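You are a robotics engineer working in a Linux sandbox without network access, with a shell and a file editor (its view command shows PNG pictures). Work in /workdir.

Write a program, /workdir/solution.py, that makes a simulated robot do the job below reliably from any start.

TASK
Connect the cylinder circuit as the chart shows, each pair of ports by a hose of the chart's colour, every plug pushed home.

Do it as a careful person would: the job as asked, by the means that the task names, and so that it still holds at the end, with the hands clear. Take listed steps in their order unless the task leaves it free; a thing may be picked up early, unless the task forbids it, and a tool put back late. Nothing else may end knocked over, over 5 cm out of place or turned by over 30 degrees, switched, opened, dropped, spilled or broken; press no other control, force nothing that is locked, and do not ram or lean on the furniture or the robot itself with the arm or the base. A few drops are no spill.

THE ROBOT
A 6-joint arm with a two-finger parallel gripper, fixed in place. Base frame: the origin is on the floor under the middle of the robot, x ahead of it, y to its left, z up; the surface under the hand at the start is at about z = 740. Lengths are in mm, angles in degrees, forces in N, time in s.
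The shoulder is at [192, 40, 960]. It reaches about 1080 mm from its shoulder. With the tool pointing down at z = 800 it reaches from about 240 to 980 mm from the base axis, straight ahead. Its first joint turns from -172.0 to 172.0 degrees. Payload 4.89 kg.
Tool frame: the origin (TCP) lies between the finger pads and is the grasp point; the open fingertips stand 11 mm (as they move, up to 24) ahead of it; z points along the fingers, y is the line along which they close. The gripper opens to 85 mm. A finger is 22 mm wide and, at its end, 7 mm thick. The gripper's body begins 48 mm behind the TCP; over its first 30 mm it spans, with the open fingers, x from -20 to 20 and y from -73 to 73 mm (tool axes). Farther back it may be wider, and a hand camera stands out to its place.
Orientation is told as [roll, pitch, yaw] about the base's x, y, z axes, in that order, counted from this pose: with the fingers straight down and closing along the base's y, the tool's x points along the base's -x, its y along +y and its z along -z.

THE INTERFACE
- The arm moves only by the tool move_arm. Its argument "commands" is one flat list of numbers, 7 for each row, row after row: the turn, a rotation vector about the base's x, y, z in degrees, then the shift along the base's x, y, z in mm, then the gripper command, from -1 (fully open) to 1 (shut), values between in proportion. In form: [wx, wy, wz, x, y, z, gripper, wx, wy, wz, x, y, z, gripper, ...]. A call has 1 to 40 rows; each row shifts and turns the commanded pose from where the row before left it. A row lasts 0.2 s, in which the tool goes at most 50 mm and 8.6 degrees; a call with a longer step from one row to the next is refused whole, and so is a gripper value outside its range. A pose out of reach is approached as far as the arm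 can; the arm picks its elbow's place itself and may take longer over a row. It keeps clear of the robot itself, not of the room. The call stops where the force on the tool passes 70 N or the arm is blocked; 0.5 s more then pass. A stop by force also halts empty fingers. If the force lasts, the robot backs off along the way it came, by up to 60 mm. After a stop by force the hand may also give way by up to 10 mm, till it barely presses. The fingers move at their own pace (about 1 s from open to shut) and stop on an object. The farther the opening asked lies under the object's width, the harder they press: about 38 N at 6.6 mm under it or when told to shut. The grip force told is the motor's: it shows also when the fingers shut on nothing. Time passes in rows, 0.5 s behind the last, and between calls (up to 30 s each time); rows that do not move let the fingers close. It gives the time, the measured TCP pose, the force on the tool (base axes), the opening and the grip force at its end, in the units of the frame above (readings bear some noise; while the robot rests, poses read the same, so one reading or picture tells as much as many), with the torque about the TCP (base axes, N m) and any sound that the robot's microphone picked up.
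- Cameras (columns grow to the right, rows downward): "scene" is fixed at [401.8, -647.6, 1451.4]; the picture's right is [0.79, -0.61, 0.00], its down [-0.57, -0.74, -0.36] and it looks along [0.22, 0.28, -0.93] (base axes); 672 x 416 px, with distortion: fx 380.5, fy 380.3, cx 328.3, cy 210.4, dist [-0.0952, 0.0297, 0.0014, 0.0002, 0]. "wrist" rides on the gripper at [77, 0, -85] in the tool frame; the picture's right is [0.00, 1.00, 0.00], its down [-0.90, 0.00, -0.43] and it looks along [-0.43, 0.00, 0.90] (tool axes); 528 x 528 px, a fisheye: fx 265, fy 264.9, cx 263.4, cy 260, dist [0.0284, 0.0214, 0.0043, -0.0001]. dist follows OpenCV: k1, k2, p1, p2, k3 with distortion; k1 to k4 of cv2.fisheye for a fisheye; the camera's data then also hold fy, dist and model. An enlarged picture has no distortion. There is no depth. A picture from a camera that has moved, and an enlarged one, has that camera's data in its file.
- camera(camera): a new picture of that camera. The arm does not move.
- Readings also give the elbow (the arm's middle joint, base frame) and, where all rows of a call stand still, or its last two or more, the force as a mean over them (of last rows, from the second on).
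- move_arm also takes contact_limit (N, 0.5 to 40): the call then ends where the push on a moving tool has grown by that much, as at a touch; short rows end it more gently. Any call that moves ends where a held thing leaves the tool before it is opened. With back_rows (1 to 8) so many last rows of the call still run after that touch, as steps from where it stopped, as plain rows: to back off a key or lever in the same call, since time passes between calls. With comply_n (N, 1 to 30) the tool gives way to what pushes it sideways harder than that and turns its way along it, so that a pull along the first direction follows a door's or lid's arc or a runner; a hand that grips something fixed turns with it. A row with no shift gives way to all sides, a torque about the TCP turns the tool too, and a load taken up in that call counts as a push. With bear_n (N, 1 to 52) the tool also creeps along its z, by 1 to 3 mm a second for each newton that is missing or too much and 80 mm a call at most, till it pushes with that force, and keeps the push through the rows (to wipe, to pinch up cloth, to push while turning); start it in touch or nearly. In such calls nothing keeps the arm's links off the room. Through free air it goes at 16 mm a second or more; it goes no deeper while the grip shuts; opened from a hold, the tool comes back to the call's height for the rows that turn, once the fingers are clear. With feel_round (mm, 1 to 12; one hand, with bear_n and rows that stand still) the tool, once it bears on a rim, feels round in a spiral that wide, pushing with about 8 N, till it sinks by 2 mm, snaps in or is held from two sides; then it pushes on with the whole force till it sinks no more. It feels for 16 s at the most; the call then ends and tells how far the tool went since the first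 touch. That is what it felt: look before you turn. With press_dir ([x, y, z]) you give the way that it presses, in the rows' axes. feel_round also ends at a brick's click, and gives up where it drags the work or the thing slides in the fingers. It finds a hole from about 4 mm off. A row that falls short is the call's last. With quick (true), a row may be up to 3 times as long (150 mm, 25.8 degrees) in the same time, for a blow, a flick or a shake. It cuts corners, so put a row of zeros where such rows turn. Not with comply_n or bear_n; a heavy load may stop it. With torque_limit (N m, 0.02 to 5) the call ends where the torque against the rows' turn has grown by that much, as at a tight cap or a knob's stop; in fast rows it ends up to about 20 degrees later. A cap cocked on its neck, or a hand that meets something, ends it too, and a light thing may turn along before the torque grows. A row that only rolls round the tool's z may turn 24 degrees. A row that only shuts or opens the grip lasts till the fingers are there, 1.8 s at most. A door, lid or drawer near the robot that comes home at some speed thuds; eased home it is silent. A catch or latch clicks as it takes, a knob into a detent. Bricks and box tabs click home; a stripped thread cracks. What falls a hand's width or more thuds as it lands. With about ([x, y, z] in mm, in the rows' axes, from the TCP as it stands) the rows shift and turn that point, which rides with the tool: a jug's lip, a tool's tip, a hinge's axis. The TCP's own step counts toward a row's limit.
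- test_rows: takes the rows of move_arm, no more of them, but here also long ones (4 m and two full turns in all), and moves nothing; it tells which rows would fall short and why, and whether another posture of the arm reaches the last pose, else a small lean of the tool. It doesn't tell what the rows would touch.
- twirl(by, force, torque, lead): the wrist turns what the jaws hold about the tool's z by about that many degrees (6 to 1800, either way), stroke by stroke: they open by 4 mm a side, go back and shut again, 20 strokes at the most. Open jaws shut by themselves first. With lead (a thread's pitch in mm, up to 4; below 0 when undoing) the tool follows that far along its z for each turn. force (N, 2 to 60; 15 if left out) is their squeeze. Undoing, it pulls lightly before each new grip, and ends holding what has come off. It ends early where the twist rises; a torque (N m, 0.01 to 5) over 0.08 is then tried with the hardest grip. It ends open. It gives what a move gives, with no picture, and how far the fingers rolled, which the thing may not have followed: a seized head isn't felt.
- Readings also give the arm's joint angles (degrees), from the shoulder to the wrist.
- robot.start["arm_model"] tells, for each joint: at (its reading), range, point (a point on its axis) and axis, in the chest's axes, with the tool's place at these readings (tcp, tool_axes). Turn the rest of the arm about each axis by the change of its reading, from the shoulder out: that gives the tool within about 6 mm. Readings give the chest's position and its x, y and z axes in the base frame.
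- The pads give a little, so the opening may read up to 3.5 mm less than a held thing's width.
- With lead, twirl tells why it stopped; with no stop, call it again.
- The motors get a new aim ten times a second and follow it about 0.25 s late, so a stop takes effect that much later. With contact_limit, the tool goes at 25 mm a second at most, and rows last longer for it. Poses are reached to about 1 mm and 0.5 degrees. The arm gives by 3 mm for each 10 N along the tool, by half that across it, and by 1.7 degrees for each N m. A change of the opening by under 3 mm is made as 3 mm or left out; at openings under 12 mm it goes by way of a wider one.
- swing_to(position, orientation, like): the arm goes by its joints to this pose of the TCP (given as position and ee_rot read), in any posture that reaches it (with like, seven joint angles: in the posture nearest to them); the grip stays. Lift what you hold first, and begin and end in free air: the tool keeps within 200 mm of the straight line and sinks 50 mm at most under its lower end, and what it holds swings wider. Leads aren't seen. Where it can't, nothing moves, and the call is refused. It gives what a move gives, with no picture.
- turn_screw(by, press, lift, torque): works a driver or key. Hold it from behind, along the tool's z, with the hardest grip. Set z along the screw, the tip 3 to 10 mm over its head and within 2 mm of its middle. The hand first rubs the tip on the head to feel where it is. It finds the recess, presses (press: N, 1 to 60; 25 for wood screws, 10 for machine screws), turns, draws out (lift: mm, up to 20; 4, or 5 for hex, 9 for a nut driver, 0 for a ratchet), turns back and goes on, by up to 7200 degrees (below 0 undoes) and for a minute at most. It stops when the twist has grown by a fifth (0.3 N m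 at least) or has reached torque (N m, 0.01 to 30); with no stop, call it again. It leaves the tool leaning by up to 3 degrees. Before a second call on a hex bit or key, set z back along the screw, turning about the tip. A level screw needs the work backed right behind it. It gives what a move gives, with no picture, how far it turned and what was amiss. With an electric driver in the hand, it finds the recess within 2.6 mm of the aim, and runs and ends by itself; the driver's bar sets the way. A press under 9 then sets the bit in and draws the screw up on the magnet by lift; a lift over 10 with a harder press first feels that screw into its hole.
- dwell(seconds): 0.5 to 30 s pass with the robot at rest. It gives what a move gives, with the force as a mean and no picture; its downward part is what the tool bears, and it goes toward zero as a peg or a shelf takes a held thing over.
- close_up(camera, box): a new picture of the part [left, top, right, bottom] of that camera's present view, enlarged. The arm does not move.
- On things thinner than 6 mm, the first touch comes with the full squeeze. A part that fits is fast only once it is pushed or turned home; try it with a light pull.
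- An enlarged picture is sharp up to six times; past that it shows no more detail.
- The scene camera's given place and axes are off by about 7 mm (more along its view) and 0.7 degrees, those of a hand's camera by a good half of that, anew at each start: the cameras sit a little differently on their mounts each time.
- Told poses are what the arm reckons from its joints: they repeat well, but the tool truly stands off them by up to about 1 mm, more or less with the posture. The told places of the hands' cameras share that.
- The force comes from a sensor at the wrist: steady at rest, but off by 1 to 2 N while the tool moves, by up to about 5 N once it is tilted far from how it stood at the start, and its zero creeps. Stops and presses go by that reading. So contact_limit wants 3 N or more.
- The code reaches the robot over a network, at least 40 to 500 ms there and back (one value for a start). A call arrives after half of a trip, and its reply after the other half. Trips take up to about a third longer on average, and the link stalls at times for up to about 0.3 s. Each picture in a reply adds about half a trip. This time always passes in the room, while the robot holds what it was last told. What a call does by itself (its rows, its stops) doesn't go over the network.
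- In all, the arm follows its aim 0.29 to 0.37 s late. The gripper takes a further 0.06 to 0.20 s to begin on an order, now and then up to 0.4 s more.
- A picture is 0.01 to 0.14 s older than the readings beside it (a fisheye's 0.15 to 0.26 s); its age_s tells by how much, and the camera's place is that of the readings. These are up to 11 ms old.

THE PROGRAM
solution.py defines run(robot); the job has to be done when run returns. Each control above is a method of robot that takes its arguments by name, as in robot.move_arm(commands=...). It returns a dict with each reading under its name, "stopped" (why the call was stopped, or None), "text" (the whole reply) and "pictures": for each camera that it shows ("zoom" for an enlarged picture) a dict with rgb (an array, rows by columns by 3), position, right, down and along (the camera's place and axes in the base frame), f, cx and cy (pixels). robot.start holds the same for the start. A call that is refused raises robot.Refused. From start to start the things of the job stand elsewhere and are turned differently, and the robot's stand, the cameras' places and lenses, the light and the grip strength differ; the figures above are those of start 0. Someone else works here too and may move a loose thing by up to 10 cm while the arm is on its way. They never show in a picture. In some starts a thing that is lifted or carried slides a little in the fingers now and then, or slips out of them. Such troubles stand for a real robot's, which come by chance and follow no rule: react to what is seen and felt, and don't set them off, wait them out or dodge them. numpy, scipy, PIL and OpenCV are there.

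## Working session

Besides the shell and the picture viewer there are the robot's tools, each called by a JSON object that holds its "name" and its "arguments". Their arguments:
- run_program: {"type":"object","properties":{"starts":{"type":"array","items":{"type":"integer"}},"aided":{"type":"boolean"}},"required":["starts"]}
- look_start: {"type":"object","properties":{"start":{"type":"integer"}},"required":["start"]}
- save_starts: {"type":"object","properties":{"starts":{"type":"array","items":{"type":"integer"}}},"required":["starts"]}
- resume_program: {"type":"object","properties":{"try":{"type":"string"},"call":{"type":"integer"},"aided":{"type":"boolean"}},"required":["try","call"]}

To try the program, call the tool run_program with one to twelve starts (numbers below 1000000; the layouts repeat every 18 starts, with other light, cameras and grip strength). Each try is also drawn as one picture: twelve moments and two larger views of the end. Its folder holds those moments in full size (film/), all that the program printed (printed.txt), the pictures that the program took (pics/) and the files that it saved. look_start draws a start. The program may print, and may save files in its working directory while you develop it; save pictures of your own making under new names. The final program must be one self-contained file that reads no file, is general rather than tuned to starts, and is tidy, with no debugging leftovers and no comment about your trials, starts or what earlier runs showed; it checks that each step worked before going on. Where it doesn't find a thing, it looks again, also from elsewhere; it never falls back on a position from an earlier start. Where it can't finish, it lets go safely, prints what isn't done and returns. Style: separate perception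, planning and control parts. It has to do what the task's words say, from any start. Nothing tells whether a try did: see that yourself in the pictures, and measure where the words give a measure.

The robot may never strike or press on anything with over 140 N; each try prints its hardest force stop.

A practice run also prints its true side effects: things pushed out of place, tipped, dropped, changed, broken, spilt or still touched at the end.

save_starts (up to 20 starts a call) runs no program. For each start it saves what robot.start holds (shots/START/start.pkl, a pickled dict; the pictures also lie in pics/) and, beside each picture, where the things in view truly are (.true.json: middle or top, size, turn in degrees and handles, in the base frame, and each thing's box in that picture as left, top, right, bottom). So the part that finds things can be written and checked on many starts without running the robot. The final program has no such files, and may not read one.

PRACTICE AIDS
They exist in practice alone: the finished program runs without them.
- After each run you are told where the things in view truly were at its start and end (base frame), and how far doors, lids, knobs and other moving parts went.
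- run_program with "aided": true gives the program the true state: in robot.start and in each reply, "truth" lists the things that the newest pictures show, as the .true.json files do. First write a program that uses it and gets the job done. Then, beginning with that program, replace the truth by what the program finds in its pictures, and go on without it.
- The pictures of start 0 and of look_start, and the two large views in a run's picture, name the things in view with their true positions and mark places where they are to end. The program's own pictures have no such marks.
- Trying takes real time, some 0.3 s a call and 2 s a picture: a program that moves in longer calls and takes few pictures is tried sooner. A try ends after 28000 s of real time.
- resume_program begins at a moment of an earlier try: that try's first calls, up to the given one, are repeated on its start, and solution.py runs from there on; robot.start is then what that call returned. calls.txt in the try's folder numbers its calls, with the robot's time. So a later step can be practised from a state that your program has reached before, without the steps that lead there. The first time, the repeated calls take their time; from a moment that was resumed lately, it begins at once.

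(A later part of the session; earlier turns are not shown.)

```bash
cd /workdir && sed -n 135,142p src/15_world.py; cat src/20_view.py src/25_detect.py
```

```text
    g = gap / 2
    tip = 24 - 13 * (gap / FULL_GAP) ** 2.5
    finger = [(-11, 11, g, g + 7.5, tip - 38, tip), (-11, 11, g + 7, g + 14, tip - 40, tip - 6),
              (-19, 19, g + 3, min(g + 34, 70), -48, tip - 37), (-20, 20, g + 20, min(g + 56, 73), -72, -38)]
    mirrored = [(x0, x1, -y1, -y0, z0, z1) for x0, x1, y0, y1, z0, z1 in finger]
    body = [(-20, 20, -42, 42, -98, -48), (-55, -32, -17, 17, -118, -79), (37, 70, -6, 6, -123, -99)]
    return np.array(finger + mirrored + body, float)


# =============================================================================
# Perception
# =============================================================================

TRACE_STEP = 5.0
CAMERA_KEYS = ("position", "right", "down", "along")


def moved(picture, pos, rot):
    """A picture with its camera turned by `rot` and then shifted by `pos`."""
    camera = {key: rot @ picture[key] for key in CAMERA_KEYS}
    return {**picture, **camera, "position": camera["position"] + pos}


class View:
    """A picture with its camera. `mount` corrects the told camera: a shift and a rotation vector."""

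    def __init__(self, picture, mount=None, balance=None, target=None, hand=None):
        self.picture = picture
        self.target = target          # the point it was aimed at
        self.hand = hand              # tool position, tool axes and finger gap when it was taken
        self.rgb = np.asarray(picture["rgb"], np.float32)
        if balance is not None:
            self.rgb = self.rgb * balance.astype(np.float32)
        self.height, self.width = self.rgb.shape[:2]
        self.focal = np.array([picture["f"], picture.get("fy", picture["f"])], float)
        self.centre = np.array([picture["cx"], picture["cy"]], float)
        self.cache = {}
        self.remount(np.zeros(6) if mount is None else mount)

    def remount(self, mount):
        told = np.array([self.picture[k] for k in ("right", "down", "along")], float).T
        self.origin = np.asarray(self.picture["position"], float) + told @ mount[:3]
        self.axes = told @ Rotation.from_rotvec(mount[3:], degrees=True).as_matrix()

    def project(self, points):
        c = (np.asarray(points, float) - self.origin) @ self.axes
        model, k = self.picture.get("model"), self.picture.get("dist")
        if model == "fisheye":
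            r = np.maximum(np.hypot(c[..., 0], c[..., 1]), 1e-9)
            t = np.minimum(np.arctan2(r, c[..., 2]), 1.6)
            xy = c[..., :2] * (t * np.polyval([*k[3::-1], 1], t * t) / r)[..., None]
        else:
            xy = c[..., :2] / np.maximum(c[..., 2:], 1e-3)
            if model == "radial":
                r2 = np.minimum(np.sum(xy * xy, -1, keepdims=True), 3.0)
                xy = xy * (1 + r2 * (k[0] + r2 * (k[1] + r2 * k[4])))
        return xy * self.focal + self.centre

    def rays(self, pixels):
        """Directions through pixels of an undistorted picture."""
        xy = (np.asarray(pixels, float) - self.centre) / self.focal
        return unit(np.concatenate([xy, np.ones_like(xy[..., :1])], -1) @ self.axes.T)

    def shows(self, point):
        x, y = self.project(point)
        return 0 < x < self.width and 0 < y < self.height

    def scale(self, point):
        """Pixels per mm at a point."""
        return self.focal[0] / max((point - self.origin) @ self.axes[:, 2], 1.0)

    def sample(self, image, points, outside=0.0):
        """Values of an image of this view where the points appear."""
        pixels = np.clip(self.project(points), -99, 9999).astype(np.float32)
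        shape, flat = pixels.shape[:-1], pixels.reshape(-1, 2)
        count = len(flat)
        flat = np.concatenate([flat, np.zeros((-count % 1024, 2), np.float32)]).reshape(-1, 1024, 2)
        values = cv2.remap(image, flat, None, cv2.INTER_LINEAR, borderValue=(outside,) * 4)
        return values.reshape(-1, *image.shape[2:])[:count].reshape(*shape, *image.shape[2:])

    def flatten(self, image, frame, us, vs, w=0.0, outside=0.0):
        """The image laid on a level plane of a frame, indexed [u, v]."""
        points = frame.world(lattice(us, vs, [w])).reshape(len(us), len(vs), 3)
        return self.sample(image, points, outside)

    @property
    def grey(self):
        if "grey" not in self.cache:
            self.cache["grey"] = self.rgb.mean(2)
        return self.cache["grey"]

    def tint(self, colour):
        """How strongly each pixel has a hue, whatever its brightness."""
        r, g, b = cv2.split(cv2.GaussianBlur(self.rgb, (0, 0), 0.6))
        excess = {"red": r - np.maximum(g, b), "green": g - np.maximum(r, b),
                  "blue": b - np.maximum(r, g), "yellow": np.minimum(r, g) - b}[colour]
        return excess / (np.maximum(np.maximum(r, g), b) + 30)


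def blobs(mask, smallest, largest):
    """Centres (as array indices) of a mask's patches within a range of areas."""
    _, _, stats, centres = cv2.connectedComponentsWithStats(mask.astype(np.uint8))
    area = stats[1:, cv2.CC_STAT_AREA]
    return centres[1:, ::-1][(area >= smallest) & (area <= largest)]


def spot_board(view):
    """Rough board pose from its red, green and blue blocks, or None."""
    step, span = 4.0, np.arange(-1200, 1200, 4.0)
    top = Frame(np.array([0, 0, TABLE_GUESS + PORT_HEIGHT - 18]), 0.0)
    found = {}
    for colour, least in (("red", 0.3), ("green", 0.16), ("blue", 0.13)):
        mask = view.flatten(view.tint(colour), top, span, span) > least
        mask = cv2.morphologyEx(mask.astype(np.uint8), cv2.MORPH_CLOSE, np.ones((3, 3)))
        mask = cv2.morphologyEx(mask, cv2.MORPH_OPEN, np.ones((4, 4)))
        found[colour] = blobs(mask, 2000 / step ** 2, 20000 / step ** 2) * step + span[0]
    middle = {c: np.reshape(BLOCKS[c][:4], (2, 2)).mean(1) for c in found}
    best, least = None, 30.0
    for red, green, blue in itertools.product(*found.values()):
        board = Board(np.array([0, 0, TABLE_GUESS + PORT_HEIGHT]), heading(red - green))
        model = np.array(list(middle.values())) @ board.axes[:2, :2].T
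        shifts = np.array([red, green, blue]) - model
        misfit = np.linalg.norm(shifts - shifts.mean(0), axis=1).max()
        if misfit < least:
            board.origin[:2] = shifts.mean(0)
            best, least = board, misfit
    return best


def align_ports(view, board):
    """The board pose near a rough one that best lays the port pattern on dark collars."""
    us, vs = np.arange(-190, 190.0), np.arange(-140, 180.0)
    bright = view.flatten(view.rgb.max(2), board, us, vs, -2, outside=128.0)
    dark = np.log(cv2.blur(bright, (27, 27)) + 15) - np.log(cv2.blur(bright, (13, 13)) + 15)
    trials = lattice(np.arange(-20, 21), np.arange(-20, 21))
    best = (-np.inf,)
    for yaw in np.arange(-6, 6.1, 0.5):
        ports = np.array(list(PORTS.values())) @ turn(UP, yaw)[:2, :2].T - (us[0], vs[0])
        cells = np.rint(trials[:, None] + ports).astype(int)
        score = np.minimum(dark[cells[..., 0], cells[..., 1]], 0.5).sum(1)
        if score.max() > best[0]:
            best = (score.max(), trials[score.argmax()], yaw)
    return Board(board.world((*best[1], 0)), board.yaw + best[2])


def find_ring(view, near, search=4.0):
    """The middle of the bright ring on a port's mouth, on the level of `near`, or None."""
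    step = 0.2
    span = np.arange(-6.4 - search, 6.41 + search, step)
    patch = view.flatten(view.grey, Frame(near, 0.0), span, span, outside=np.nan)
    if np.isnan(patch).any():
        return None
    radius = np.hypot(*np.meshgrid(*[np.arange(-6.4, 6.41, step)] * 2))
    ring = np.exp(-0.5 * ((radius - RING_RADIUS) / 0.6) ** 2).astype(np.float32)
    used = ((radius > 2.0) & (radius < 6.4)).astype(np.float32)
    match = np.nan_to_num(cv2.matchTemplate(np.log(patch + 25), ring, cv2.TM_CCOEFF_NORMED, mask=used))
    peak = np.array(np.unravel_index(match.argmax(), match.shape))
    if match.max() < 0.55 or peak.min() == 0 or peak.max() == len(match) - 1:
        return None
    around = match[peak[0] - 1:peak[0] + 2, peak[1] - 1:peak[1] + 2]
    fine = np.array(ndimage.center_of_mass(around - around.min())) - 1
    return near + np.append((peak + fine) * step - search, 0)


def sight_ports(view, board, search=4.0):
    """Pixels of the port mouths that the view shows, by name."""
    rings = {name: find_ring(view, board.port(name), search) for name in PORTS}
    return {name: view.project(ring) for name, ring in rings.items() if ring is not None}


def calibrate(views, sightings, board, mount):
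    """Board pose and camera mount that explain the sighted ports, and the typical miss in pixels."""
    def misses(x):
        trial, out = Board(x[:3], x[3]), []
        for view, seen in zip(views, sightings):
            view.remount(x[4:])
            if seen:
                out.append(view.project([trial.port(name) for name in seen]) - list(seen.values()))
        return np.concatenate([np.ravel(np.concatenate(out)), x[4:7] / 15, x[7:] / 2])

    fit = least_squares(misses, np.r_[board.origin, board.yaw, mount], loss="soft_l1", f_scale=0.5)
    return Board(fit.x[:3], fit.x[3]), fit.x[4:], np.median(np.abs(misses(fit.x)))


def grey_balance(view, board):
    """Channel gains that make the board's metal plate and the table grey."""
    patch = view.flatten(view.rgb, board, np.arange(-300, 300, 4), np.arange(-130, 160, 4), -PORT_HEIGHT)
    pixels = patch.reshape(-1, 3)
    pixels = pixels[(pixels.min(1) > 0.65 * pixels.max(1)) & (pixels.min(1) > 40) & (pixels.max(1) < 245)]
    return np.median(pixels.mean(1, keepdims=True) / pixels, axis=0)


def find_front_edge(view, board):
    """The table's edge in front of the board, as v = offset + slope * u."""
    us, vs = np.arange(-380, 381, 10.0), np.arange(-380, -120, 2.0)
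    light = np.log(view.flatten(view.grey, board, us, vs, -PORT_HEIGHT, outside=np.nan) + 10)
    rise = np.clip(np.nan_to_num(light[:, 4:] - light[:, :-4]), 0, 0.6)
    lines = lattice(np.arange(-330, -134, 2), np.arange(-0.35, 0.35, 0.005))
    cells = np.rint((lines[:, :1] + lines[:, 1:] * us - vs[2]) / 2).astype(int)
    inside = (cells >= 0) & (cells < rise.shape[1])
    score = (rise[np.arange(len(us)), np.where(inside, cells, 0)] * inside).sum(1)
    return lines[score.argmax()]


def colour_masks(view):
    """Soft masks of the three hose colours."""
    if "masks" not in view.cache:
        smooth = cv2.GaussianBlur(view.rgb, (0, 0), 0.6)
        value, chroma = smooth.max(2), np.ptp(smooth, axis=2)
        reach = int(24 * view.scale(view.target)) | 1
        around = cv2.morphologyEx(value, cv2.MORPH_CLOSE, np.ones((reach, reach)))
        lit = np.percentile(value[::4, ::4], 65)
        view.cache["masks"] = {
            "blue": ramp(view.tint("blue"), 0.12, 0.32), "yellow": ramp(view.tint("yellow"), 0.12, 0.4),
            "black": ramp(value / np.clip(around, 0.6 * lit, 1.1 * lit), 0.6, 0.3) * ramp(chroma, 36, 22)}
    return view.cache["masks"]


def read_chart(view, table):
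    """The chart with the hoses that it shows, or None."""
    blank = Chart(np.array([0, 0, table]), 0.0)
    green_dot, red_dot = (blank.drawn(*at) for at in BUTTONS)
    dots = []
    for colour, least in (("green", 0.25), ("red", 0.45)):
        rays = view.rays(blobs(view.tint(colour) > least, 60, 2500)[:, ::-1])
        dots.append(view.origin + rays * ((red_dot[2] - view.origin[2]) / rays[:, 2:]))
    masks, best = colour_masks(view), None
    for green, red in itertools.product(*dots):
        if abs(np.linalg.norm(red - green) - np.linalg.norm(red_dot - green_dot)) > 15:
            continue
        chart = Chart(np.zeros(3), heading(red - green))
        chart.origin = (red + green) / 2 - chart.world((red_dot + green_dot) / 2) + table * UP
        chart.links = []
        for a, b in itertools.combinations(PORTS, 2):
            start, end = chart.drawn(*PORTS[a]), chart.drawn(*PORTS[b])
            along = unit(end - start)
            line = np.linspace(start + 16 * along, end - 16 * along, 24)
            strip = line[:, None] + np.outer([-2, 0, 2], unit(np.cross(along, view.axes[:, 2])))
            chart.links += [(a, b, colour) for colour in COLOURS
                            if np.mean(view.sample(masks[colour], strip).max(1) > 0.6) > 0.9]
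        ends = [port for link in chart.links for port in link[:2]]
        if len(ends) == len(set(ends)) and len(chart.links) > len(best.links if best else ()):
            best = chart
    return best


def paint(mask, view, points):
    """Set the outline of a convex body in a mask."""
    if np.min((points - view.origin) @ view.axes[:, 2]) > 5:
        hull = cv2.convexHull(np.clip(view.project(points), -5000, 5000).astype(np.float32))
        cv2.fillConvexPoly(mask, np.rint(hull).astype(np.int32), 1)


def backdrop(view, terrain):
    """Per pixel: where its ray meets the table's plane, and how far off the board is along it."""
    if "backdrop" not in view.cache:
        rays = view.rays(lattice(np.arange(view.height), np.arange(view.width))[:, ::-1])
        ground = view.origin + rays * ((terrain.board.table - view.origin[2]) / np.minimum(rays[:, 2:], -1e-3))
        view.cache["backdrop"] = ground, terrain.distances(view.origin, rays).reshape(view.height, view.width)
    return view.cache["backdrop"]


def lookalikes(view, terrain, colour):
    """Mask of the fixed things that have a hose's colour themselves."""
    mask, board = np.zeros((view.height, view.width), np.uint8), terrain.board
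    circle = level(np.arange(0, 360, 30.0))

    def block(name):
        u0, u1, v0, v1, top = BLOCKS[name]
        paint(mask, view, board.world(lattice((u0 - 2, u1 + 2), (v0 - 2, v1 + 2), (-39, top + 1))))

    def drum(at, radius, top):
        rim = circle * radius + (*at, top)
        paint(mask, view, board.world(np.concatenate([rim, rim * (1, 1, 0) - 13 * UP])))

    block({"blue": "blue", "yellow": "inlet", "black": "knob"}[colour])
    if colour == "black":
        for at in PORTS.values():
            drum(at, COLLAR_RADIUS + 1, 0.5)
        for at in BUTTONS:
            drum(at, BUTTON_RADIUS + 1, BUTTON_TOP)
    ground = backdrop(view, terrain)[0]
    local = board.local(ground)
    away = (terrain.from_edge(ground) < 3) | (np.abs(local[:, 0]) > terrain.TABLE_HALF)
    away |= local[:, 1] > terrain.WALL - 60
    if colour != "yellow":
        mask |= away.reshape(mask.shape)
    chart = terrain.chart
    for a, b, drawn in chart.links if chart else ():
        if drawn == colour:
            paint(mask, view, np.array([chart.drawn(*at) for port in (a, b) for at in PORTS[port] + 7 * circle[:, :2]]))
    return mask > 0


class Sight:
    """Several views of one place, as evidence from -1 to 1 that a point has a hose's colour."""

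    def __init__(self, views, terrain):
        self.views, self.terrain = views, terrain

    def evidence(self, view, colour, blur):
        key = (colour, blur)
        if (colour, 0) not in view.cache:
            raw = 2 * colour_masks(view)[colour] - 1
            raw = np.where(lookalikes(view, self.terrain, colour), np.minimum(raw, 0), raw)
            hand = np.zeros(raw.shape, np.uint8)
            pos, rot, gap = view.hand
            for box in hand_boxes(gap):
                paint(hand, view, lattice(*(box.reshape(3, 2) + (-3, 3))) @ rot.T + pos)
            view.cache[colour, 0] = np.where(hand > 0, 0, raw).astype(np.float32)
        if key not in view.cache:
            blurred = cv2.GaussianBlur(view.cache[colour, 0], (0, 0), blur * view.scale(view.target))
            view.cache[key] = np.dstack([blurred, backdrop(view, self.terrain)[1]])
        return view.cache[key]

    def look(self, view, colour, points, blur):
        """One view's evidence at points; none where they are outside it or behind the board's blocks."""
        seen = view.sample(self.evidence(view, colour, blur), points, np.nan)
        return np.where(np.linalg.norm(points - view.origin, axis=-1) > seen[..., 1] + 12, np.nan, seen[..., 0])

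    def support(self, colour, points, blur):
        return self.pool([self.look(view, colour, points, blur) for view in self.views])

    def pool(self, values):
        """The mean over the views that show a place; few such views count for less."""
        values = np.array(values)
        return np.nansum(values, 0) / np.maximum(np.isfinite(values).sum(0), min(3, len(self.views)))

    def body_score(self, colour, centres, axes, blur=1.0):
        """How well cylinders fit: their colour just inside the outline and none just outside."""
        sides = lattice((-9, -3, 3, 9), (-1, 1))
        ends = lattice((-1, 1), (-4.5, 4.5))
        fits = []
        for view in self.views:
            if not view.shows(centres[0]):
                continue
            total = 0.0
            ray = unit(centres - view.origin)
            across = np.cross(axes, ray)
            sine = np.maximum(np.linalg.norm(across, axis=1, keepdims=True), 0.35)
            across = unit(across)
            end = BODY_HALF + 5.4 * np.sqrt(1 - np.minimum(sine, 1) ** 2) / sine
            for sign, depth in ((1, -1.6), (-1, 1.6)):
                along = np.hstack([np.tile(sides[:, 0], (len(ray), 1))] + [ends[:, 0] * (end + depth / sine)] * 2)
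                aside = np.concatenate([sides[:, 1] * (BODY_RADIUS + depth), ends[:, 1], ends[:, 1] * 1.1])
                points = centres[:, None] + along[..., None] * axes[:, None] + aside[:, None] * across[:, None]
                total = total + sign * np.nan_to_num(self.look(view, colour, points, blur)).mean(1) / 2
            fits.append(total)
        sunk = sum(np.maximum(self.terrain.height(p) + BODY_RADIUS * np.hypot(*axes.T[:2]) - 2 - p[:, 2], 0)
                   for p in (centres - 9 * axes, centres + 9 * axes))
        return self.pool(fits) - 0.03 * sunk

    def fit_body(self, colour, centre, axis=None):
        """The cylinder near a place that fits best, as a plug whose direction is still open."""
        rng = np.random.default_rng(0)
        if axis is None:
            axes = unit(rng.normal(size=(600, 3)) * (1, 1, 0.6))
            centres = centre + rng.normal(size=(600, 3)) * 2.5
            best = self.body_score(colour, centres, axes, 2.0).argmax()
            centre, axis = centres[best], axes[best]
        for spread in (3.0, 2.0, 1.5, 1.0, 0.7, 0.5, 0.35):
            centres = centre + rng.normal(size=(160, 3)) * spread
            axes = unit(axis + rng.normal(size=(160, 3)) * spread * 0.09)
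            elite = np.argsort(-self.body_score(colour, centres, axes, 2.0 if spread > 1.5 else 1.0))[:10]
            centre, axis = centres[elite].mean(0), unit(axes[elite].mean(0))
        return Plug(colour, centre, axis, float(self.body_score(colour, centre[None], axis[None])[0]))

    def seeds(self, colour):
        """Places where all views show a patch of the colour as thick as a plug."""
        found = []
        heights = self.terrain.board.table + np.arange(5, 130, 2.0)
        for view in self.views:
            thick = self.evidence(view, colour, 3.5)[..., 0]
            reach = int(10 * view.scale(view.target)) | 1
            peaks = (thick > 0.2) & (thick >= cv2.dilate(thick, np.ones((reach, reach))))
            for ray in view.rays(blobs(peaks, 1, np.inf)[:, ::-1]):
                points = view.origin + np.outer((heights - view.origin[2]) / min(ray[2], -0.05), ray)
                support = self.support(colour, points, 3.5) - 2.0 * (points[:, 2] < self.terrain.height(points) + 3)
                if support.max() > 0.25:
                    found.append((support.max(), points[support.argmax()]))
        return [point for _, point in sorted(found, key=lambda item: -item[0])]

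    def trace(self, plug, length=HOSE_LENGTH + 30, width=160):
        """Follow the hose from a plug's rear with a beam of bending paths.

        Gives, for each step, the paths' points, scores and parents.
        """
        bends = [(0, 0)] + [(b, r) for b, n in ((9, 6), (20, 9), (36, 9)) for r in np.arange(n) * 360 / n]
        bend, roll = np.radians(bends).T
        cost = 0.9 * bend ** 2
        points, ways, scores = plug.at(-CONE_END + 2)[None], -plug.axis[None], np.zeros(1)
        steps = []
        for _ in range(int(length / TRACE_STEP)):
            a = unit(np.cross(ways, (0.31, 0.17, 0.93)))
            b = np.cross(ways, a)
            ways = (np.cos(bend)[:, None] * ways[:, None] + np.sin(bend)[:, None]
                    * (np.cos(roll)[:, None] * a[:, None] + np.sin(roll)[:, None] * b[:, None]))
            points = points[:, None] + TRACE_STEP * ways
            gain = self.support(plug.colour, points, 0.8)
            gain -= 0.3 * np.clip(self.terrain.height(points) - points[..., 2], 0, 4)
            points, ways, scores = points.reshape(-1, 3), ways.reshape(-1, 3), (scores[:, None] + gain - cost).ravel()
            order = np.argsort(-scores)[:12 * width]
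            cells = np.rint(np.hstack([points[order] / 2.0, ways[order] * 2.0])).astype(np.int64)
            _, first = np.unique(cells @ (2053 ** np.arange(6, dtype=np.int64)), return_index=True)
            keep = order[np.sort(first)[:width]]
            points, ways, scores = points[keep], ways[keep], scores[keep]
            steps.append((points, scores, keep // len(bend)))
        return steps

    def orient(self, plug):
        """Turn a fitted body so that its axis points away from its hose; gives how clear that was."""
        flipped = Plug(plug.colour, plug.centre, -plug.axis)
        ahead, behind = (self.trace(p, 30, 30)[-1][1][0] for p in (flipped, plug))
        if ahead > behind:
            plug.axis = -plug.axis
        return abs(ahead - behind), max(ahead, behind)

    def loose_plugs(self, colour):
        seated = [self.terrain.seated_plug(port).centre for port in self.terrain.seated]
        plugs, tried = [], list(seated)
        for seed in self.seeds(colour):
            if all(np.linalg.norm(seed - other) > 9 for other in tried):
                plug = self.fit_body(colour, seed)
                tried += [seed, plug.centre]
                if plug.score > 0.4 and all(np.linalg.norm(plug.centre - c) > 13 for c in seated):
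                    plugs.append(plug)
        plugs.sort(key=lambda p: -p.score)
        plugs = [p for i, p in enumerate(plugs) if all(np.linalg.norm(p.centre - q.centre) > 13 for q in plugs[:i])]
        return [plug for plug in plugs if self.orient(plug)[1] > 0.5]

    def follow(self, plug, others):
        """Trace a plug's hose; gives the best path to each plug it may end at, and to none, with a score."""
        steps = self.trace(plug)

        def path(last, index):
            points = []
            for step in steps[last::-1]:
                points.append(step[0][index])
                index = step[2][index]
            return np.array(points[::-1])

        full = int(HOSE_LENGTH / TRACE_STEP) - 1
        options = {None: (steps[full][1][0] / full, path(full, 0))}
        for other in others:
            arrivals = [(scores - np.linalg.norm(points - other.at(-CONE_END - 3), axis=1) / 1.5
                         - abs(k - full) * 0.3) / (k + 1) for k, (points, scores, _) in enumerate(steps)]
            last = max(range(int(0.75 * full), len(steps)), key=lambda k: arrivals[k].max())
            options[other] = (arrivals[last].max(), path(last, arrivals[last].argmax()))
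        return options

    def survey(self, colours=COLOURS):
        """The loose and the seated plugs of some colours, each with its hose and, if seen, its partner."""
        result = []
        for colour in colours:
            plugs = self.loose_plugs(colour)
            plugs += [self.terrain.seated_plug(port) for port, c in self.terrain.seated.items() if c == colour]
            links = []
            for plug in plugs:
                options = self.follow(plug, [other for other in plugs if other is not plug])
                score, path = options.pop(None)
                plug.hose = path[:np.cumsum(np.r_[0, self.support(colour, path, 0.8) - 0.45]).argmax()]
                links += [(score, plug, other, path) for other, (score, path) in options.items()]
            for score, plug, other, path in sorted(links, key=lambda link: -link[0]):
                if score > 0.3 and plug.partner is None and other.partner is None:
                    plug.partner, plug.hose, other.partner, other.hose = other, path, plug, path[::-1]
                    plug.sureness = other.sureness = score
            traced = clutter_of([plug for plug in plugs if plug.partner])    # a crossing can look like a plug
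            result += [p for p in plugs if p.partner or p.score > 0.6 or off_clutter(p.centre, traced) > 8]
        return result
```

```bash
cd /workdir && cat src/30_plan.py
```

```text
# =============================================================================
# Planning
# =============================================================================

LOOK = unit([-0.17, 0.0, 1.0])    # the camera's ray that the fingers leave free, in the tool frame
PAD_HALF, PAD_END = 11.0, 24.0
APPROACH, HOVER, RETREAT = 35.0, 50.0, 45.0
RELEASE_GAP = 24.0
OVERRUN = 0.5                     # of the way by which a plug comes in from the side, to brush hoses off the port
TETHER = 265.0                    # how far a plug may go from the other end of its hose
HANG, HANG_ASIDE = 268.0, 40.0    # the far tip of a hose that hangs from an upright plug: under it, and off the hand
LAID = 225.0                      # from a port to the loose plug of a hose that is laid out straight


def hold_rotation(axis, side, lean):
    """Tool axes with the fingers at `lean` to a plug's axis and the hand on the given side of it."""
    c, s = np.cos(np.radians(lean))[..., None], np.sin(np.radians(lean))[..., None]
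    x, z = s * axis + c * side, c * axis - s * side
    return np.stack([x, np.cross(z, x), z], -1)


@dataclass
class Hold:
    """How a plug sits between the pads: its centre in the tool frame and its angle to the fingers."""
    centre: np.ndarray
    lean: float
    backwards: bool = False       # the camera is on the hose's side
    gaps: tuple = (11.5, 15.6)    # what the opening may read; a hose is too thin to tell from nothing

    @classmethod
    def planned(cls, lean, depth, backwards=False):
        """The pads' lowest corner `depth` under the plug's axis, and their edge clear of a port's collar."""
        acute = np.radians(min(lean, 180 - lean, 89))
        if lean <= 55:
            along = min(-2.5, SEATED - 3 - (depth + 7.8) * np.tan(acute))
        else:
            behind = depth / np.tan(acute)
            along = (behind - min(depth * np.tan(acute), 2 * PAD_HALF / np.sin(acute) - behind)) / 2
        sign = 1 if lean <= 90 else -1
        hold = cls(np.array([-sign * PAD_HALF, 0, PAD_END]), lean, backwards)
        hold.centre += depth * hold.side - sign * along * hold.forward
        return hold

    @property
    def forward(self):
        return np.array([np.sin(np.radians(self.lean)), 0, np.cos(np.radians(self.lean))])

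    @property
    def side(self):
        return np.cross((0, 1, 0), self.forward)

    @property
    def axis(self):
        return -self.forward if self.backwards else self.forward

    @property
    def tip(self):
        return self.centre + TIP_END * self.axis

    @property
    def pushable(self):
        """Whether the plug can go home before the pads meet the port's collar."""
        corner, lean = np.array([-PAD_HALF, 0, PAD_END]) - self.centre, np.radians(self.lean)
        edge = corner @ self.axis + min((4.5 - corner @ self.side) * np.tan(lean), 2 * PAD_HALF * np.sin(lean))
        return not self.backwards and 20 < self.lean < 60 and edge < SEATED + 0.5

    @property
    def by_hose(self):
        return self.gaps[1] < 2 * BODY_RADIUS

    def pose(self, centre, axis, side):
        """The tool pose(s) that put the held plug at a place."""
        rot = hold_rotation(-axis if self.backwards else axis, side, np.asarray(self.lean))
        return centre - rot @ self.centre, rot


# Holds with their costs: those that can push a plug home, all that can move one, and those on its hose.
PUSH_HOLDS = [(Hold.planned(lean, depth), abs(lean - 38) / 10 + (6 - depth) * 1.2)
              for lean in (30, 35, 40, 45, 50) for depth in (6.0, 4.5)]
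ANY_HOLDS = [(Hold.planned(lean, depth, backwards), abs(lean - 80) / 40 + (6 - depth) * 0.8)
             for lean in range(30, 131, 20) for depth in (6.0, 4.0) for backwards in (False, True)]
HOSE_HOLDS = [(replace(Hold.planned(90, 4.0, backwards), gaps=(-1, 9)), 7.0) for backwards in (False, True)]
USUAL_HOLD = Hold.planned(42, 6.0)
SIDES = level(np.arange(0, 360, 10.0))    # of a port, on which the hand may stand


@dataclass
class Grasp:
    cost: float
    hold: Hold
    pos: np.ndarray
    rot: np.ndarray
    gap: float
    way: np.ndarray               # from where the fingers come, and whither they lift

    @property
    def above(self):
        return self.pos + APPROACH * self.way


class Hand:
    """The hand's shape at one opening, as points on its outside and as boxes."""

    def __init__(self, gap):
        boxes = hand_boxes(gap)
        fine = [0, 1, 4, 5]
        camera = (63, 101, -16, 16, -114, -79)
        drum = np.concatenate([level(np.arange(0, 360, 20.0)) * 40 + z * UP for z in range(-97, -200, -17)])
        self.fingers = np.concatenate([self.edges(box, 4) for box in boxes[fine]])
        self.body = np.concatenate([drum] + [self.edges(box, 12) for box in (*np.delete(boxes, fine, 0), camera)])
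        self.boxes = np.vstack([boxes, camera, (-38, 38, -38, 38, -200, -97)])

    @staticmethod
    def edges(box, step):
        limits = np.reshape(box, (3, 2))
        points = lattice(*(np.linspace(low, high, int((high - low) / step) + 2) for low, high in limits))
        return points[np.isclose(points[..., None], limits).any(2).sum(1) >= 2]


def place(points, pos, rot):
    """Tool-frame points in the base frame, for a stack of poses."""
    return points @ np.swapaxes(rot, -1, -2) + pos[..., None, :]


def wrap_cost(hose_way):
    """For each side of a port, the cost of having the hand where its plug's hose runs to."""
    return 2 * (np.abs(wrap(heading(SIDES) - heading(-hose_way))) / 100) ** 3


def coil_cost(change):
    """The cost of turning a plug about the vertical while its hose is fast at the other end."""
    return 1.5 * (np.abs(change) / 100) ** 3


class Planner:
    def __init__(self, kinematics, terrain):
        self.kinematics, self.terrain = kinematics, terrain
        self.pairs = {}               # port -> the port that the chart joins it to
        self.hands = {}
        self.rng = np.random.default_rng(1)

    def hand(self, gap):
        gap = round(gap)
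        if gap not in self.hands:
            self.hands[gap] = Hand(gap)
        return self.hands[gap]

    def room(self, pos, rot, gap):
        """By how much the hand and the wrist clear the rigid things; negative if out of reach."""
        _, ok, links = self.kinematics.solve(pos, rot)
        hand, room = self.hand(gap), np.full(len(pos), -np.inf)
        if ok.any():
            parts = ((place(hand.fingers, pos[ok], rot[ok]), 1.5, 0), (place(hand.body, pos[ok], rot[ok]), 7, 5),
                     (links[ok], 55, 62))
            room[ok] = np.min([(points[..., 2] - self.terrain.height(points, margin)).min(1) - keep
                               for points, margin, keep in parts], 0)
        return room

    def headroom(self, pos, rot, gap):
        """By how much the hand is above all that the seated plugs' hoses can reach."""
        hand = self.hand(gap)
        points = place(np.concatenate([hand.fingers[::7], hand.body[::3]]), pos, rot)
        return (points[..., 2] - self.terrain.canopy(points)).min(-1)

    def winding(self, pos, rot):
        """The hand's turn about the vertical, counted through the wrist's range without a jump."""
        joints = self.kinematics.solve(pos, rot)[0]
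        return joints[..., 0] - joints[..., 5]

    def snags(self, pos, rot, gap, clutter, margin=1.0):
        """How much of the clutter lies in the hand: in the fingers, and in the rest of it. Plugs count most."""
        boxes, counts = self.hand(gap).boxes, np.zeros((len(pos), 2))
        for i, (p, r) in enumerate(zip(pos, rot)):
            near = clutter[np.linalg.norm(clutter[:, :3] - p, axis=1) < 200]
            local = ((near[:, :3] - p) @ r)[:, None]
            apart = np.linalg.norm(local - np.clip(local, boxes[:, ::2], boxes[:, 1::2]), axis=2)
            inside = ramp(apart - near[:, 3:], margin + 1, margin - 2)
            counts[i] = (near[:, 3] / HOSE_RADIUS) @ np.c_[inside[:, [0, 1, 4, 5]].max(1), inside.max(1)]
        return counts - counts[:, :1] * (0, 1)

    def viewpoints(self, target, wishes, distance, now, facing=None):
        """Tool poses that see a target from well-spread directions near the wished rays (and hand yaw)."""
        tilt, bearing, yaw, near = lattice(np.arange(0, 56, 11), np.arange(0, 360, 20), np.arange(0, 360, 30),
                                           (1.3, 1.0, 0.8, 0.65)).T
        rays = level(bearing) * np.sin(np.radians(tilt))[:, None] - np.outer(np.cos(np.radians(tilt)), UP)
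        rot = tool_rotation(np.outer(yaw, UP))
        axes = np.cross(rot @ LOOK, rays)
        angles = np.arccos(np.clip(np.sum(rot @ LOOK * rays, 1, keepdims=True), -1, 1))
        rot = Rotation.from_rotvec(unit(axes) * angles).as_matrix() @ rot
        pos = target - rays * (distance * near)[:, None] - rot @ CAMERA_AT
        joints, ok, _ = self.kinematics.solve(pos, rot)
        sight = target - rays[:, None] * np.arange(14, 200, 4.0)[:, None]
        ok &= pos[:, 2] > np.maximum(self.terrain.board.table + 170, self.terrain.canopy(pos) + 35)
        hidden = np.any(sight[..., 2] < self.terrain.height(sight, 3), 1)
        cost = np.where(ok, 6 * np.abs(1 - near) + 6 * hidden, np.inf)
        if facing is not None:
            cost += np.abs(wrap(yaw - facing)) / 15
        last, poses = self.kinematics.solve(*now)[0], []
        for wish in wishes:
            total = cost + np.degrees(np.arccos(np.clip(rays @ unit(wish), -1, 1))) / 8
            total += np.abs(joints - last).sum(1) / 150 + np.abs(joints[:, 5]) / 200
            order = np.argsort(total)[:60]
            order = order[np.isfinite(total[order]) & (self.room(pos[order], rot[order], FULL_GAP) > 15)
                          & (self.headroom(pos[order], rot[order], FULL_GAP) > 0)]
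            if len(order):
                poses.append((pos[order[0]], rot[order[0]]))
                last = joints[order[0]]
                cost = cost + 8 * ramp(rays @ rays[order[0]], np.cos(np.radians(30)), np.cos(np.radians(15)))
        return poses

    def grasps(self, plug, holds, clutter, daring):
        """The best ways to take a plug in each of the holds; `daring` lets dearer ones have their turn."""
        top = unit(UP - plug.axis * plug.axis[2] + (1e-3, 0, 0))
        top = unit(top - plug.axis * (top @ plug.axis))
        rolls = np.array([0, 7, 14, 25, 40, 60, 80, 100, 125, 150, 175])
        roll, skew = lattice(np.r_[rolls, -rolls[1:]], (0, -8, 8, -16, 16)).T
        sides = np.outer(np.cos(np.radians(roll)), top) + np.outer(np.sin(np.radians(roll)), np.cross(plug.axis, top))
        axes = (np.outer(np.cos(np.radians(skew)), plug.axis)
                + np.sin(np.radians(skew))[:, None] * np.cross(sides, plug.axis))
        upright = plug.axis[2] < -0.9
        ways = np.tile(UP, (len(sides), 1)) if upright else sides
        found = []
        for hold, extra in holds:
            centred, rot = hold.pose(plug.centre, axes, sides)
            options = []
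            for gap, aside, price in ((27, 0, 0.0), (21, 0, 1.2), (27, 4, 1.5), (27, -4, 1.5)):
                if (aside and upright) or any(grasp.cost < extra + price for grasp in options):
                    break
                pos = centred + aside * rot[..., 1]
                room = np.minimum(self.room(pos, rot, gap), self.room(pos + APPROACH * ways, rot, gap))
                fit = np.flatnonzero((room > -0.5) & (np.abs(skew) < (1 if upright else 2 * gap - 36 - 4 * abs(aside))))
                snags = sum(self.snags(pos[fit] + lift * ways[fit], rot[fit], gap, clutter) for lift in (0, 10))
                snags[:, 0] += self.snags(pos[fit], rot[fit], 16, clutter)[:, 0]
                cost = (extra + price + np.abs(skew[fit]) / 4 + 3 * (top[2] - sides[fit, 2])
                        + np.abs(roll[fit]) / 15 * top[2] ** 2 + snags @ (0.5, 0.06))
                cost += daring * self.rng.random(len(fit))
                options += [Grasp(c, hold, pos[i], rot[i], gap, ways[i])
                            for c, i, jam in zip(cost, fit, snags[:, 0]) if jam < 12 + 4 * daring]
            found += sorted(options, key=lambda grasp: grasp.cost)[:2]
        return sorted(found, key=lambda grasp: grasp.cost)

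    def hose_grasps(self, plug, clutter, daring):
        """The best ways to take a plug's hose from above, the nearer to the plug the better."""
        found = []
        for i in range(5, min(len(plug.hose) - 5, 30), 4):
            spot, way = plug.hose[i], unit((plug.hose[i - 2] - plug.hose[i + 2]) * (1, 1, 0))
            piece = Plug(plug.colour, np.r_[spot[:2], max(spot[2] - 4, self.terrain.height(spot) + 4.5)], way)
            found += self.grasps(piece, [(hold, extra + i / 8) for hold, extra in HOSE_HOLDS], clutter, daring)
        return found

    def drape_cost(self, port):
        """A finished loop falls away from the hand: for each side, the cost of its falling over free ports."""
        board = self.terrain.board
        start, end = board.port(port), board.port(self.pairs[port])
        normal, half = unit(np.cross(UP, end - start)), np.linalg.norm(end - start) / 2
        places = np.array([board.port(name) for name in self.pairs]) - (start + end) / 2
        out, along = places @ normal, places @ unit(end - start)
        covered = (np.hypot(out / 140, along / (half + 25)) < 1) & (np.abs(out) > 1)
        bias = np.sign(out) @ (covered & [name not in self.terrain.seated for name in self.pairs])
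        return 0.5 * (abs(bias) - bias * SIDES @ normal)

    def hook_cost(self, pos, rot, gap, clutter):
        """The cost of hoses that the hand would take along when it rises from poses."""
        return 0.1 * sum(self.snags(pos + rise * UP, rot, gap, clutter, 3).sum(1) for rise in (0, 30, 60))

    def way_out(self, pos, rot, gap, clutter):
        """The shift that draws the open fingers off a plug: along their own line, or steeper if need be."""
        shifts = RETREAT * np.array([-rot[:, 2], unit(UP - rot[:, 2]), UP])
        rots = np.tile(rot, (len(shifts), 1, 1))
        room = np.min([self.room(pos + share * shifts, rots, gap) for share in (0.3, 0.5, 0.75, 1)], 0)
        cost = self.hook_cost(pos + shifts, rots, gap, clutter) + (0, 0.7, 1.4) + (room < -1) * (100, 100, 50)
        return shifts[cost.argmin()]

    def stances(self, hold, port, clutter):
        """For each side of a port: the hand's pose with the held plug home, and the cost of that pose."""
        pos, rot = hold.pose(self.terrain.board.port(port) + SEATED * UP, -UP, SIDES)
        stations = (pos + 2 * UP, pos + HOVER * UP, pos - RETREAT * rot[..., 2])
        room = np.min([self.room(p, rot, RELEASE_GAP) for p in stations] + [self.room(pos - UP, rot, 14) + 2], 0)
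        snags = sum(self.snags(p, rot, RELEASE_GAP, clutter, margin) for p in stations[:2] for margin in (2, 12))
        cost = snags @ (0.08, 0.08) + self.hook_cost(stations[2], rot, RELEASE_GAP, clutter)
        cost += 2 * ramp(np.abs(self.kinematics.solve(pos, rot)[0][:, 5]), 150, 170)
        return pos, rot, np.where(room > -1, cost + self.drape_cost(port), np.inf)

    def hover(self, hold, pos, rot, clutter, wary=False):
        """Where to come down for a stance: over the port, or beside hoses that the plug would press on to it."""
        mouth = pos + rot @ hold.centre - SEATED * UP
        shifts = np.vstack([np.zeros(3), 18 * SIDES[::3], 28 * SIDES[::3]])
        low = clutter[np.abs(clutter[:, 2] - mouth[2] - 30) < 32]
        cost = 3 * ramp(off_clutter((mouth + shifts)[:, :2], low), 22, 10) + np.linalg.norm(shifts, axis=1) / 28
        if wary:
            cost += np.r_[9, self.rng.random(len(shifts) - 1)]
        rots = np.tile(rot, (len(shifts), 1, 1))
        free = self.terrain.height(mouth + shifts, 10) < mouth[2] + 0.5
        free &= self.terrain.height(mouth - OVERRUN * shifts, 10) < mouth[2] + 0.5
        for share, height in ((1, HOVER), (1, HOME_DEPTH), (-OVERRUN, HOME_DEPTH)):
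            free &= self.room(pos + share * shifts + height * UP, rots, 14) > 0
        return pos + shifts[np.argmin(np.where(free, cost, np.inf))] + HOVER * UP

    def insertions(self, hold, port, tether, clutter, start, wary=False):
        """The best tool poses for coming down to a port, as (cost, position, axes).

        After a failure, `wary` turns the hand to another side and has the plug come in from beside the port.
        """
        pos, rot, cost = self.stances(hold, port, clutter)
        cost = cost + wrap_cost(tether - self.terrain.board.port(port))
        cost += coil_cost(self.winding(pos, rot) - self.winding(*start))
        if wary:
            cost += 3 * ramp(SIDES @ start[1] @ hold.side, 0.8, 0.95)
        return [(cost[i], self.hover(hold, pos[i], rot[i], clutter, wary), rot[i])
                for i in np.argsort(cost)[:8] if np.isfinite(cost[i])]

    def first_grasp(self, plug, ports, clutter, others, daring):
        """The best grasp from which a whole hose can be lifted and laid from one of its ports, or None."""
        for grasp in self.grasps(plug, PUSH_HOLDS, clutter, daring)[:4]:
            if self.laying((grasp.above, grasp.rot), grasp.hold, ports, others, 0):
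                return grasp
        return None

    def second_grasp(self, plug, port, tether, clutter, others, daring):
        """The best grasp from which a hose's loose end can go straight into the port, or None."""
        options = [(grasp.cost + cost, grasp, pos, rot)
                   for grasp in self.grasps(plug, PUSH_HOLDS, clutter, daring)[:10]
                   for cost, pos, rot in self.insertions(grasp.hold, port, tether, others, (grasp.pos, grasp.rot))[:3]]
        for cost, grasp, pos, rot in sorted(options, key=lambda option: option[0])[:12]:
            if cost < 25 + 5 * daring and self.carry((grasp.above, grasp.rot), (pos, rot), grasp.hold, tether, others):
                return grasp
        return None

    def handiness(self, centres, bearing, dip, scatter, clutter):
        """The cost of taking plugs that come to lie about so, and the tool's poses for it."""
        cost = 0.0
        for along, aside, swing, price in ((-1.2, 0, 0, 3), (0.5, 1, 25, 3), (0.5, -1, -25, 3), (0, 0, 0, 12)):
            axes = unit(level(bearing + swing) - dip * UP)
            at = centres + scatter * (along * level(bearing) + aside * level(bearing + 90))
            at[:, 2] = self.terrain.height(at) + BODY_RADIUS + 1 + 9 * dip
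            pos, rot = USUAL_HOLD.pose(at, axes, unit(UP - axes * axes[:, 2:]))
            cost = cost + price * (self.room(pos, rot, 27) < 0)
        return cost + self.snags(pos, rot, 27, clutter, 8) @ (0.08, 0.08), pos, rot

    def landings(self, hold, ports, clutter):
        """Ways to lay a hose out from either port, as (cost, port, stance, where to set the other plug down).

        The more the hose has to twist round the hand, the nearer and the more aslant that plug ends up.
        """
        terrain, table, options = self.terrain, self.terrain.board.table, []
        side, twist, reach = lattice(np.arange(len(SIDES)), np.arange(-80, 81, 20), (LAID - 35, LAID)).T
        side = side.astype(int)
        bearing = heading(-SIDES[side]) + twist
        ways, aside = level(bearing), level(bearing + 90)
        drawn = np.minimum(reach, LAID - 0.6 * np.abs(twist)) - 15
        scatter = lattice((-22, 0, 22), (-22, 0, 22))
        for first, second in (ports, ports[::-1]):
            mouth = terrain.board.port(first)
            aims = mouth + reach[:, None] * ways
            aims[:, 2] = terrain.height(aims) + BODY_RADIUS + 3
            spots = mouth + drawn[:, None] * ways - 0.2 * twist[:, None] * aside
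            cost, pos, rot = self.handiness(spots, bearing + 0.43 * twist, 0.3, 20, clutter)
            for weight, places in ((1.0, spots), (0.5, aims)):
                near = places[:, None] + scatter[:, :1] * ways[:, None] + scatter[:, 1:] * aside[:, None]
                bad = (terrain.height(near, 14) > table + 12) + 0.3 * (terrain.height(near, 3) > table + 1)
                bad += 2.0 * (terrain.from_edge(near) < 30) + ramp(off_clutter(near[..., :2], clutter), 32, 16)
                cost += weight * (10 * bad.mean(1) + ramp(terrain.from_edge(places), 130, 50))
            line = mouth + np.linspace(0.2, 0.9, 8)[:, None, None] * (spots - mouth)
            cost += 3 * ramp(off_clutter(line[..., :2], clutter), 25, 8).mean(0)
            cost += (LAID - reach) / 25 + 1.5 * (twist / 80) ** 2
            end_pos, end_rot, price = self.stances(USUAL_HOLD, second, clutter)
            price = price + wrap_cost(mouth - terrain.board.port(second))
            cost += (price + coil_cost(self.winding(end_pos, end_rot) - self.winding(pos, rot)[:, None])).min(1)
            pos, rot, price = self.stances(hold, first, clutter)
            options += [(c, first, (pos[i], rot[i]), aim)
                        for c, i, aim in zip(cost + price[side], side, aims) if np.isfinite(c)]
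        return options

    def laying(self, start, hold, ports, clutter, daring):
        """How to lift a hose clear, set its hanging plug down and draw the held one over a port.

        Gives the port, the other plug's place and the path, or None.
        """
        terrain = self.terrain
        heights = terrain.board.table + np.array([360, 440, 540])
        options = [(cost + np.linalg.norm((spot - start[0])[:2]) / 120 + daring * self.rng.random(), port, stance, spot)
                   for cost, port, stance, spot in self.landings(hold, ports, clutter)]

        def trouble(pos, rot):
            held = place(hold.centre[None], pos, rot)[:, 0]
            tip = held - np.outer(HANG + 70 * (1 + (rot @ hold.axis)[:, 2]), UP)
            hanging = tip[:, 2] > terrain.board.table
            low = hanging & (tip[:, 2] < terrain.height(tip, 30) + 5) | (off_clutter(tip, clutter) < 35)
            moves = np.linalg.norm(np.diff(held[:, :2], axis=0), axis=1)
            return (low | ~hanging | (terrain.from_edge(held) < 10))[1:] @ moves / 25 + len(pos) / 15

        for _, port, (pos, rot), spot in sorted(options, key=lambda option: option[0])[:30]:
            way = unit((spot - terrain.board.port(port)) * (1, 1, 0))
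            pivot = spot + TIP_END * way - (BODY_RADIUS + 3) * UP
            end = self.hover(hold, pos, rot, clutter) + rot @ hold.centre - pivot
            share = np.linspace(0, 1, 24)[:, None]
            angle, radius = share * np.arccos(unit(end)[2]), HANG + share * (np.linalg.norm(end) - HANG)
            arc = pivot + radius * (np.cos(angle) * UP + np.sin(angle) * unit(end * (1, 1, 0))) - rot @ hold.centre
            arc += (1 - share) * HANG_ASIDE * (rot @ hold.side)
            arc_rot = np.tile(rot, (len(arc), 1, 1))
            paths = (path[:2] for path in self.paths(start, (arc[0], rot), hold.centre, heights, 18, 5))
            paths = [path for path in paths if self.passable(*path, 14)] if self.passable(arc, arc_rot, 14) else []
            if paths:
                lift, lift_rot = min(paths, key=lambda path: trouble(*path))
                return port, spot, (np.vstack([lift, arc[1:]]), np.concatenate([lift_rot, arc_rot[1:]]))
        return None

    def resting_places(self, hold, start, tether, clutter):
        """Tool poses over places where a leaning grasp can take the held plug, as (cost, position, axes)."""
        board = self.terrain.board
        u, v, bearing = lattice(np.arange(-380, 381, 20), np.arange(-160, 200, 20), np.arange(0, 360, 20)).T
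        centres, axes = board.world(np.stack([u, v, 0 * u + BODY_RADIUS + 1.5 - PORT_HEIGHT], 1)), level(bearing)
        away = np.linalg.norm(centres - tether, axis=1)
        ok = (self.terrain.height(centres, 30) < board.table + 1) & (self.terrain.from_edge(centres) > 70)
        ok &= (away < TETHER - 15) & (away > 50)
        centres, axes, bearing = centres[ok], axes[ok], bearing[ok]
        pos, rot = hold.pose(centres, axes, UP)
        cost = np.linalg.norm(pos - start[0], axis=1) / 60 + coil_cost(self.winding(pos, rot) - self.winding(*start))
        cost += 1 - np.sum(axes * unit(centres - tether), 1) + 5 * ramp(off_clutter(centres, clutter), 45, 15)
        cost += 2 * ramp(np.linalg.norm(pos - start[0], axis=1), 50, 35) + 4 * ramp(away[ok], 120, 50)
        for swing in (-25, 0, 25):
            outward = unit((centres - self.kinematics.base) * (1, 1, 0))
            cost += 4 * ~self.kinematics.solve(*USUAL_HOLD.pose(centres + 20 * outward, level(bearing + swing), UP))[1]
        order = np.argsort(np.where(self.kinematics.solve(pos, rot)[1], cost, np.inf))[:200]
        pos, rot = pos[order], rot[order]
        cost = cost[order] + self.handiness(centres[order], bearing[order], 0, 10, clutter)[0]
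        room = np.minimum(self.room(pos, rot, RELEASE_GAP), self.room(pos + APPROACH * UP, rot, RELEASE_GAP))
        return [(cost[i], pos[i] + APPROACH * UP, rot[i]) for i in np.argsort(cost) if room[i] > 0]

    def relocation(self, plug, tether, clutter, others, daring):
        """The best grasp for only laying the plug somewhere handier, or None."""
        grasps = self.grasps(plug, ANY_HOLDS, clutter, daring) + self.hose_grasps(plug, clutter, daring)
        options = [(grasp.cost + cost, grasp, pos, rot)
                   for grasp in sorted(grasps, key=lambda grasp: grasp.cost)[:16]
                   for cost, pos, rot in self.resting_places(grasp.hold, (grasp.pos, grasp.rot), tether, others)[:2]]
        for _, grasp, pos, rot in sorted(options, key=lambda option: option[0])[:12]:
            if self.carry((grasp.above, grasp.rot), (pos, rot), grasp.hold, tether, others):
                return grasp
        return None

    def rise(self, point, rot, about, height):
        """How far the tool's point `about` can go up to a height in a line, which slants where reach is short."""
        outward = unit((point - self.kinematics.base) * (1, 1, 0))
        ways = UP - np.outer((0, 0.2, -0.2, 0.45, -0.45, 0.8), outward)
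        lines = point + ways[:, None] * np.linspace(0, max(height - point[2], 0), 12)[:, None]
        ok = self.kinematics.solve(lines + 8 * UP - rot @ about, np.tile(rot, (*lines.shape[:2], 1, 1)))[1]
        counts = np.cumprod(ok[:, 1:], 1).sum(1)
        return lines[counts.argmax(), counts.max()]

    def paths(self, start, goal, about, heights, step, spin):
        """Paths that take the tool's point `about` up, across and down: positions, axes, and which go across."""
        (p0, r0), (p1, r1) = start, goal
        p0, p1 = p0 + r0 @ about, p1 + r1 @ about
        a0, a1 = tool_angles(r0), tool_angles(r1)
        change = wrap(a1 - a0)
        change[2] += 360 * np.rint((self.winding(*goal) - self.winding(*start) - change[2]) / 360)
        tops = [(height, self.rise(p0, r0, about, height), self.rise(p1, r1, about, height)) for height in heights]
        for pull, (height, *ends) in itertools.product((0, 70, -70, 140, 220), tops):
            via = (ends[0] + ends[1]) / 2
            via = via + max(height - via[2], 0) * UP - pull * unit((via - self.kinematics.base) * (1, 1, 0))
            corners = np.array([p0, ends[0], via, ends[1], p1])
            shares = np.array([0, 0, 0.5, 1, 1])
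            effort = np.maximum(np.linalg.norm(np.diff(corners, axis=0), axis=1) / step,
                                np.diff(shares) * np.linalg.norm(change) / spin)
            knots = np.r_[0, np.cumsum(np.ceil(effort))] + np.arange(5) * 1e-6
            ticks = np.arange(1, max(knots[-1], 1.5))
            rot = tool_rotation(a0 + np.outer(np.interp(ticks, knots, shares), change))
            pos = np.stack([np.interp(ticks, knots, c) for c in corners.T], 1) - rot @ about
            yield pos, rot, (ticks >= knots[1] - 0.5) & (ticks <= knots[3] + 0.5)

    def passable(self, pos, rot, gap):
        joints, ok, _ = self.kinematics.solve(pos, rot)
        return ok.all() and np.all(np.abs(np.diff(joints, axis=0)) < 35) and self.room(pos, rot, gap).min() > 0

    def travel(self, start, goal, gap):
        """The path for the empty hand that keeps best over the hoses, or None."""
        heights = self.terrain.board.table + np.array([170, 220, 275, 350, 120])
        best, least = None, np.inf
        for pos, rot, across in self.paths(start, goal, np.zeros(3), heights, 42, 7.5):
            depth = np.maximum(-self.headroom(pos[across], rot[across], gap), 0).sum()
            if depth < least and self.passable(pos, rot, gap):
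                best, least = (pos, rot), depth
            if least == 0:
                break
        return best

    def carry(self, start, goal, hold, tether, clutter):
        """A path for a held plug that neither pulls on its hose nor ploughs through others, or None."""
        heights = self.terrain.board.table + np.array([60, 115, 150, 185])
        best, least = None, np.inf
        for count, (pos, rot, _) in enumerate(self.paths(start, goal, hold.centre, heights, 14, 5)):
            if best is not None and count % len(heights) == 0:
                break
            plug = place(hold.centre + np.outer((-CONE_END, 0, TIP_END), hold.axis), pos, rot)
            low = (plug[..., 2] - self.terrain.height(plug, 14)).min(1)
            if not self.passable(pos, rot, 14) or low.min() < min(12, low[0] - 1, low[-1] - 1):
                continue
            reach = np.linalg.norm(plug[:, 0] - tether, axis=1)
            cost = max(reach.max() - max(TETHER - 25, reach[0], reach[-1]), 0) / 4 + len(pos) / 30
            cost += (self.snags(pos[::2], rot[::2], 14, clutter) @ (0.1, 0.05)).sum()
            if cost < least:
                best, least = (pos, rot), cost
        return best
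```

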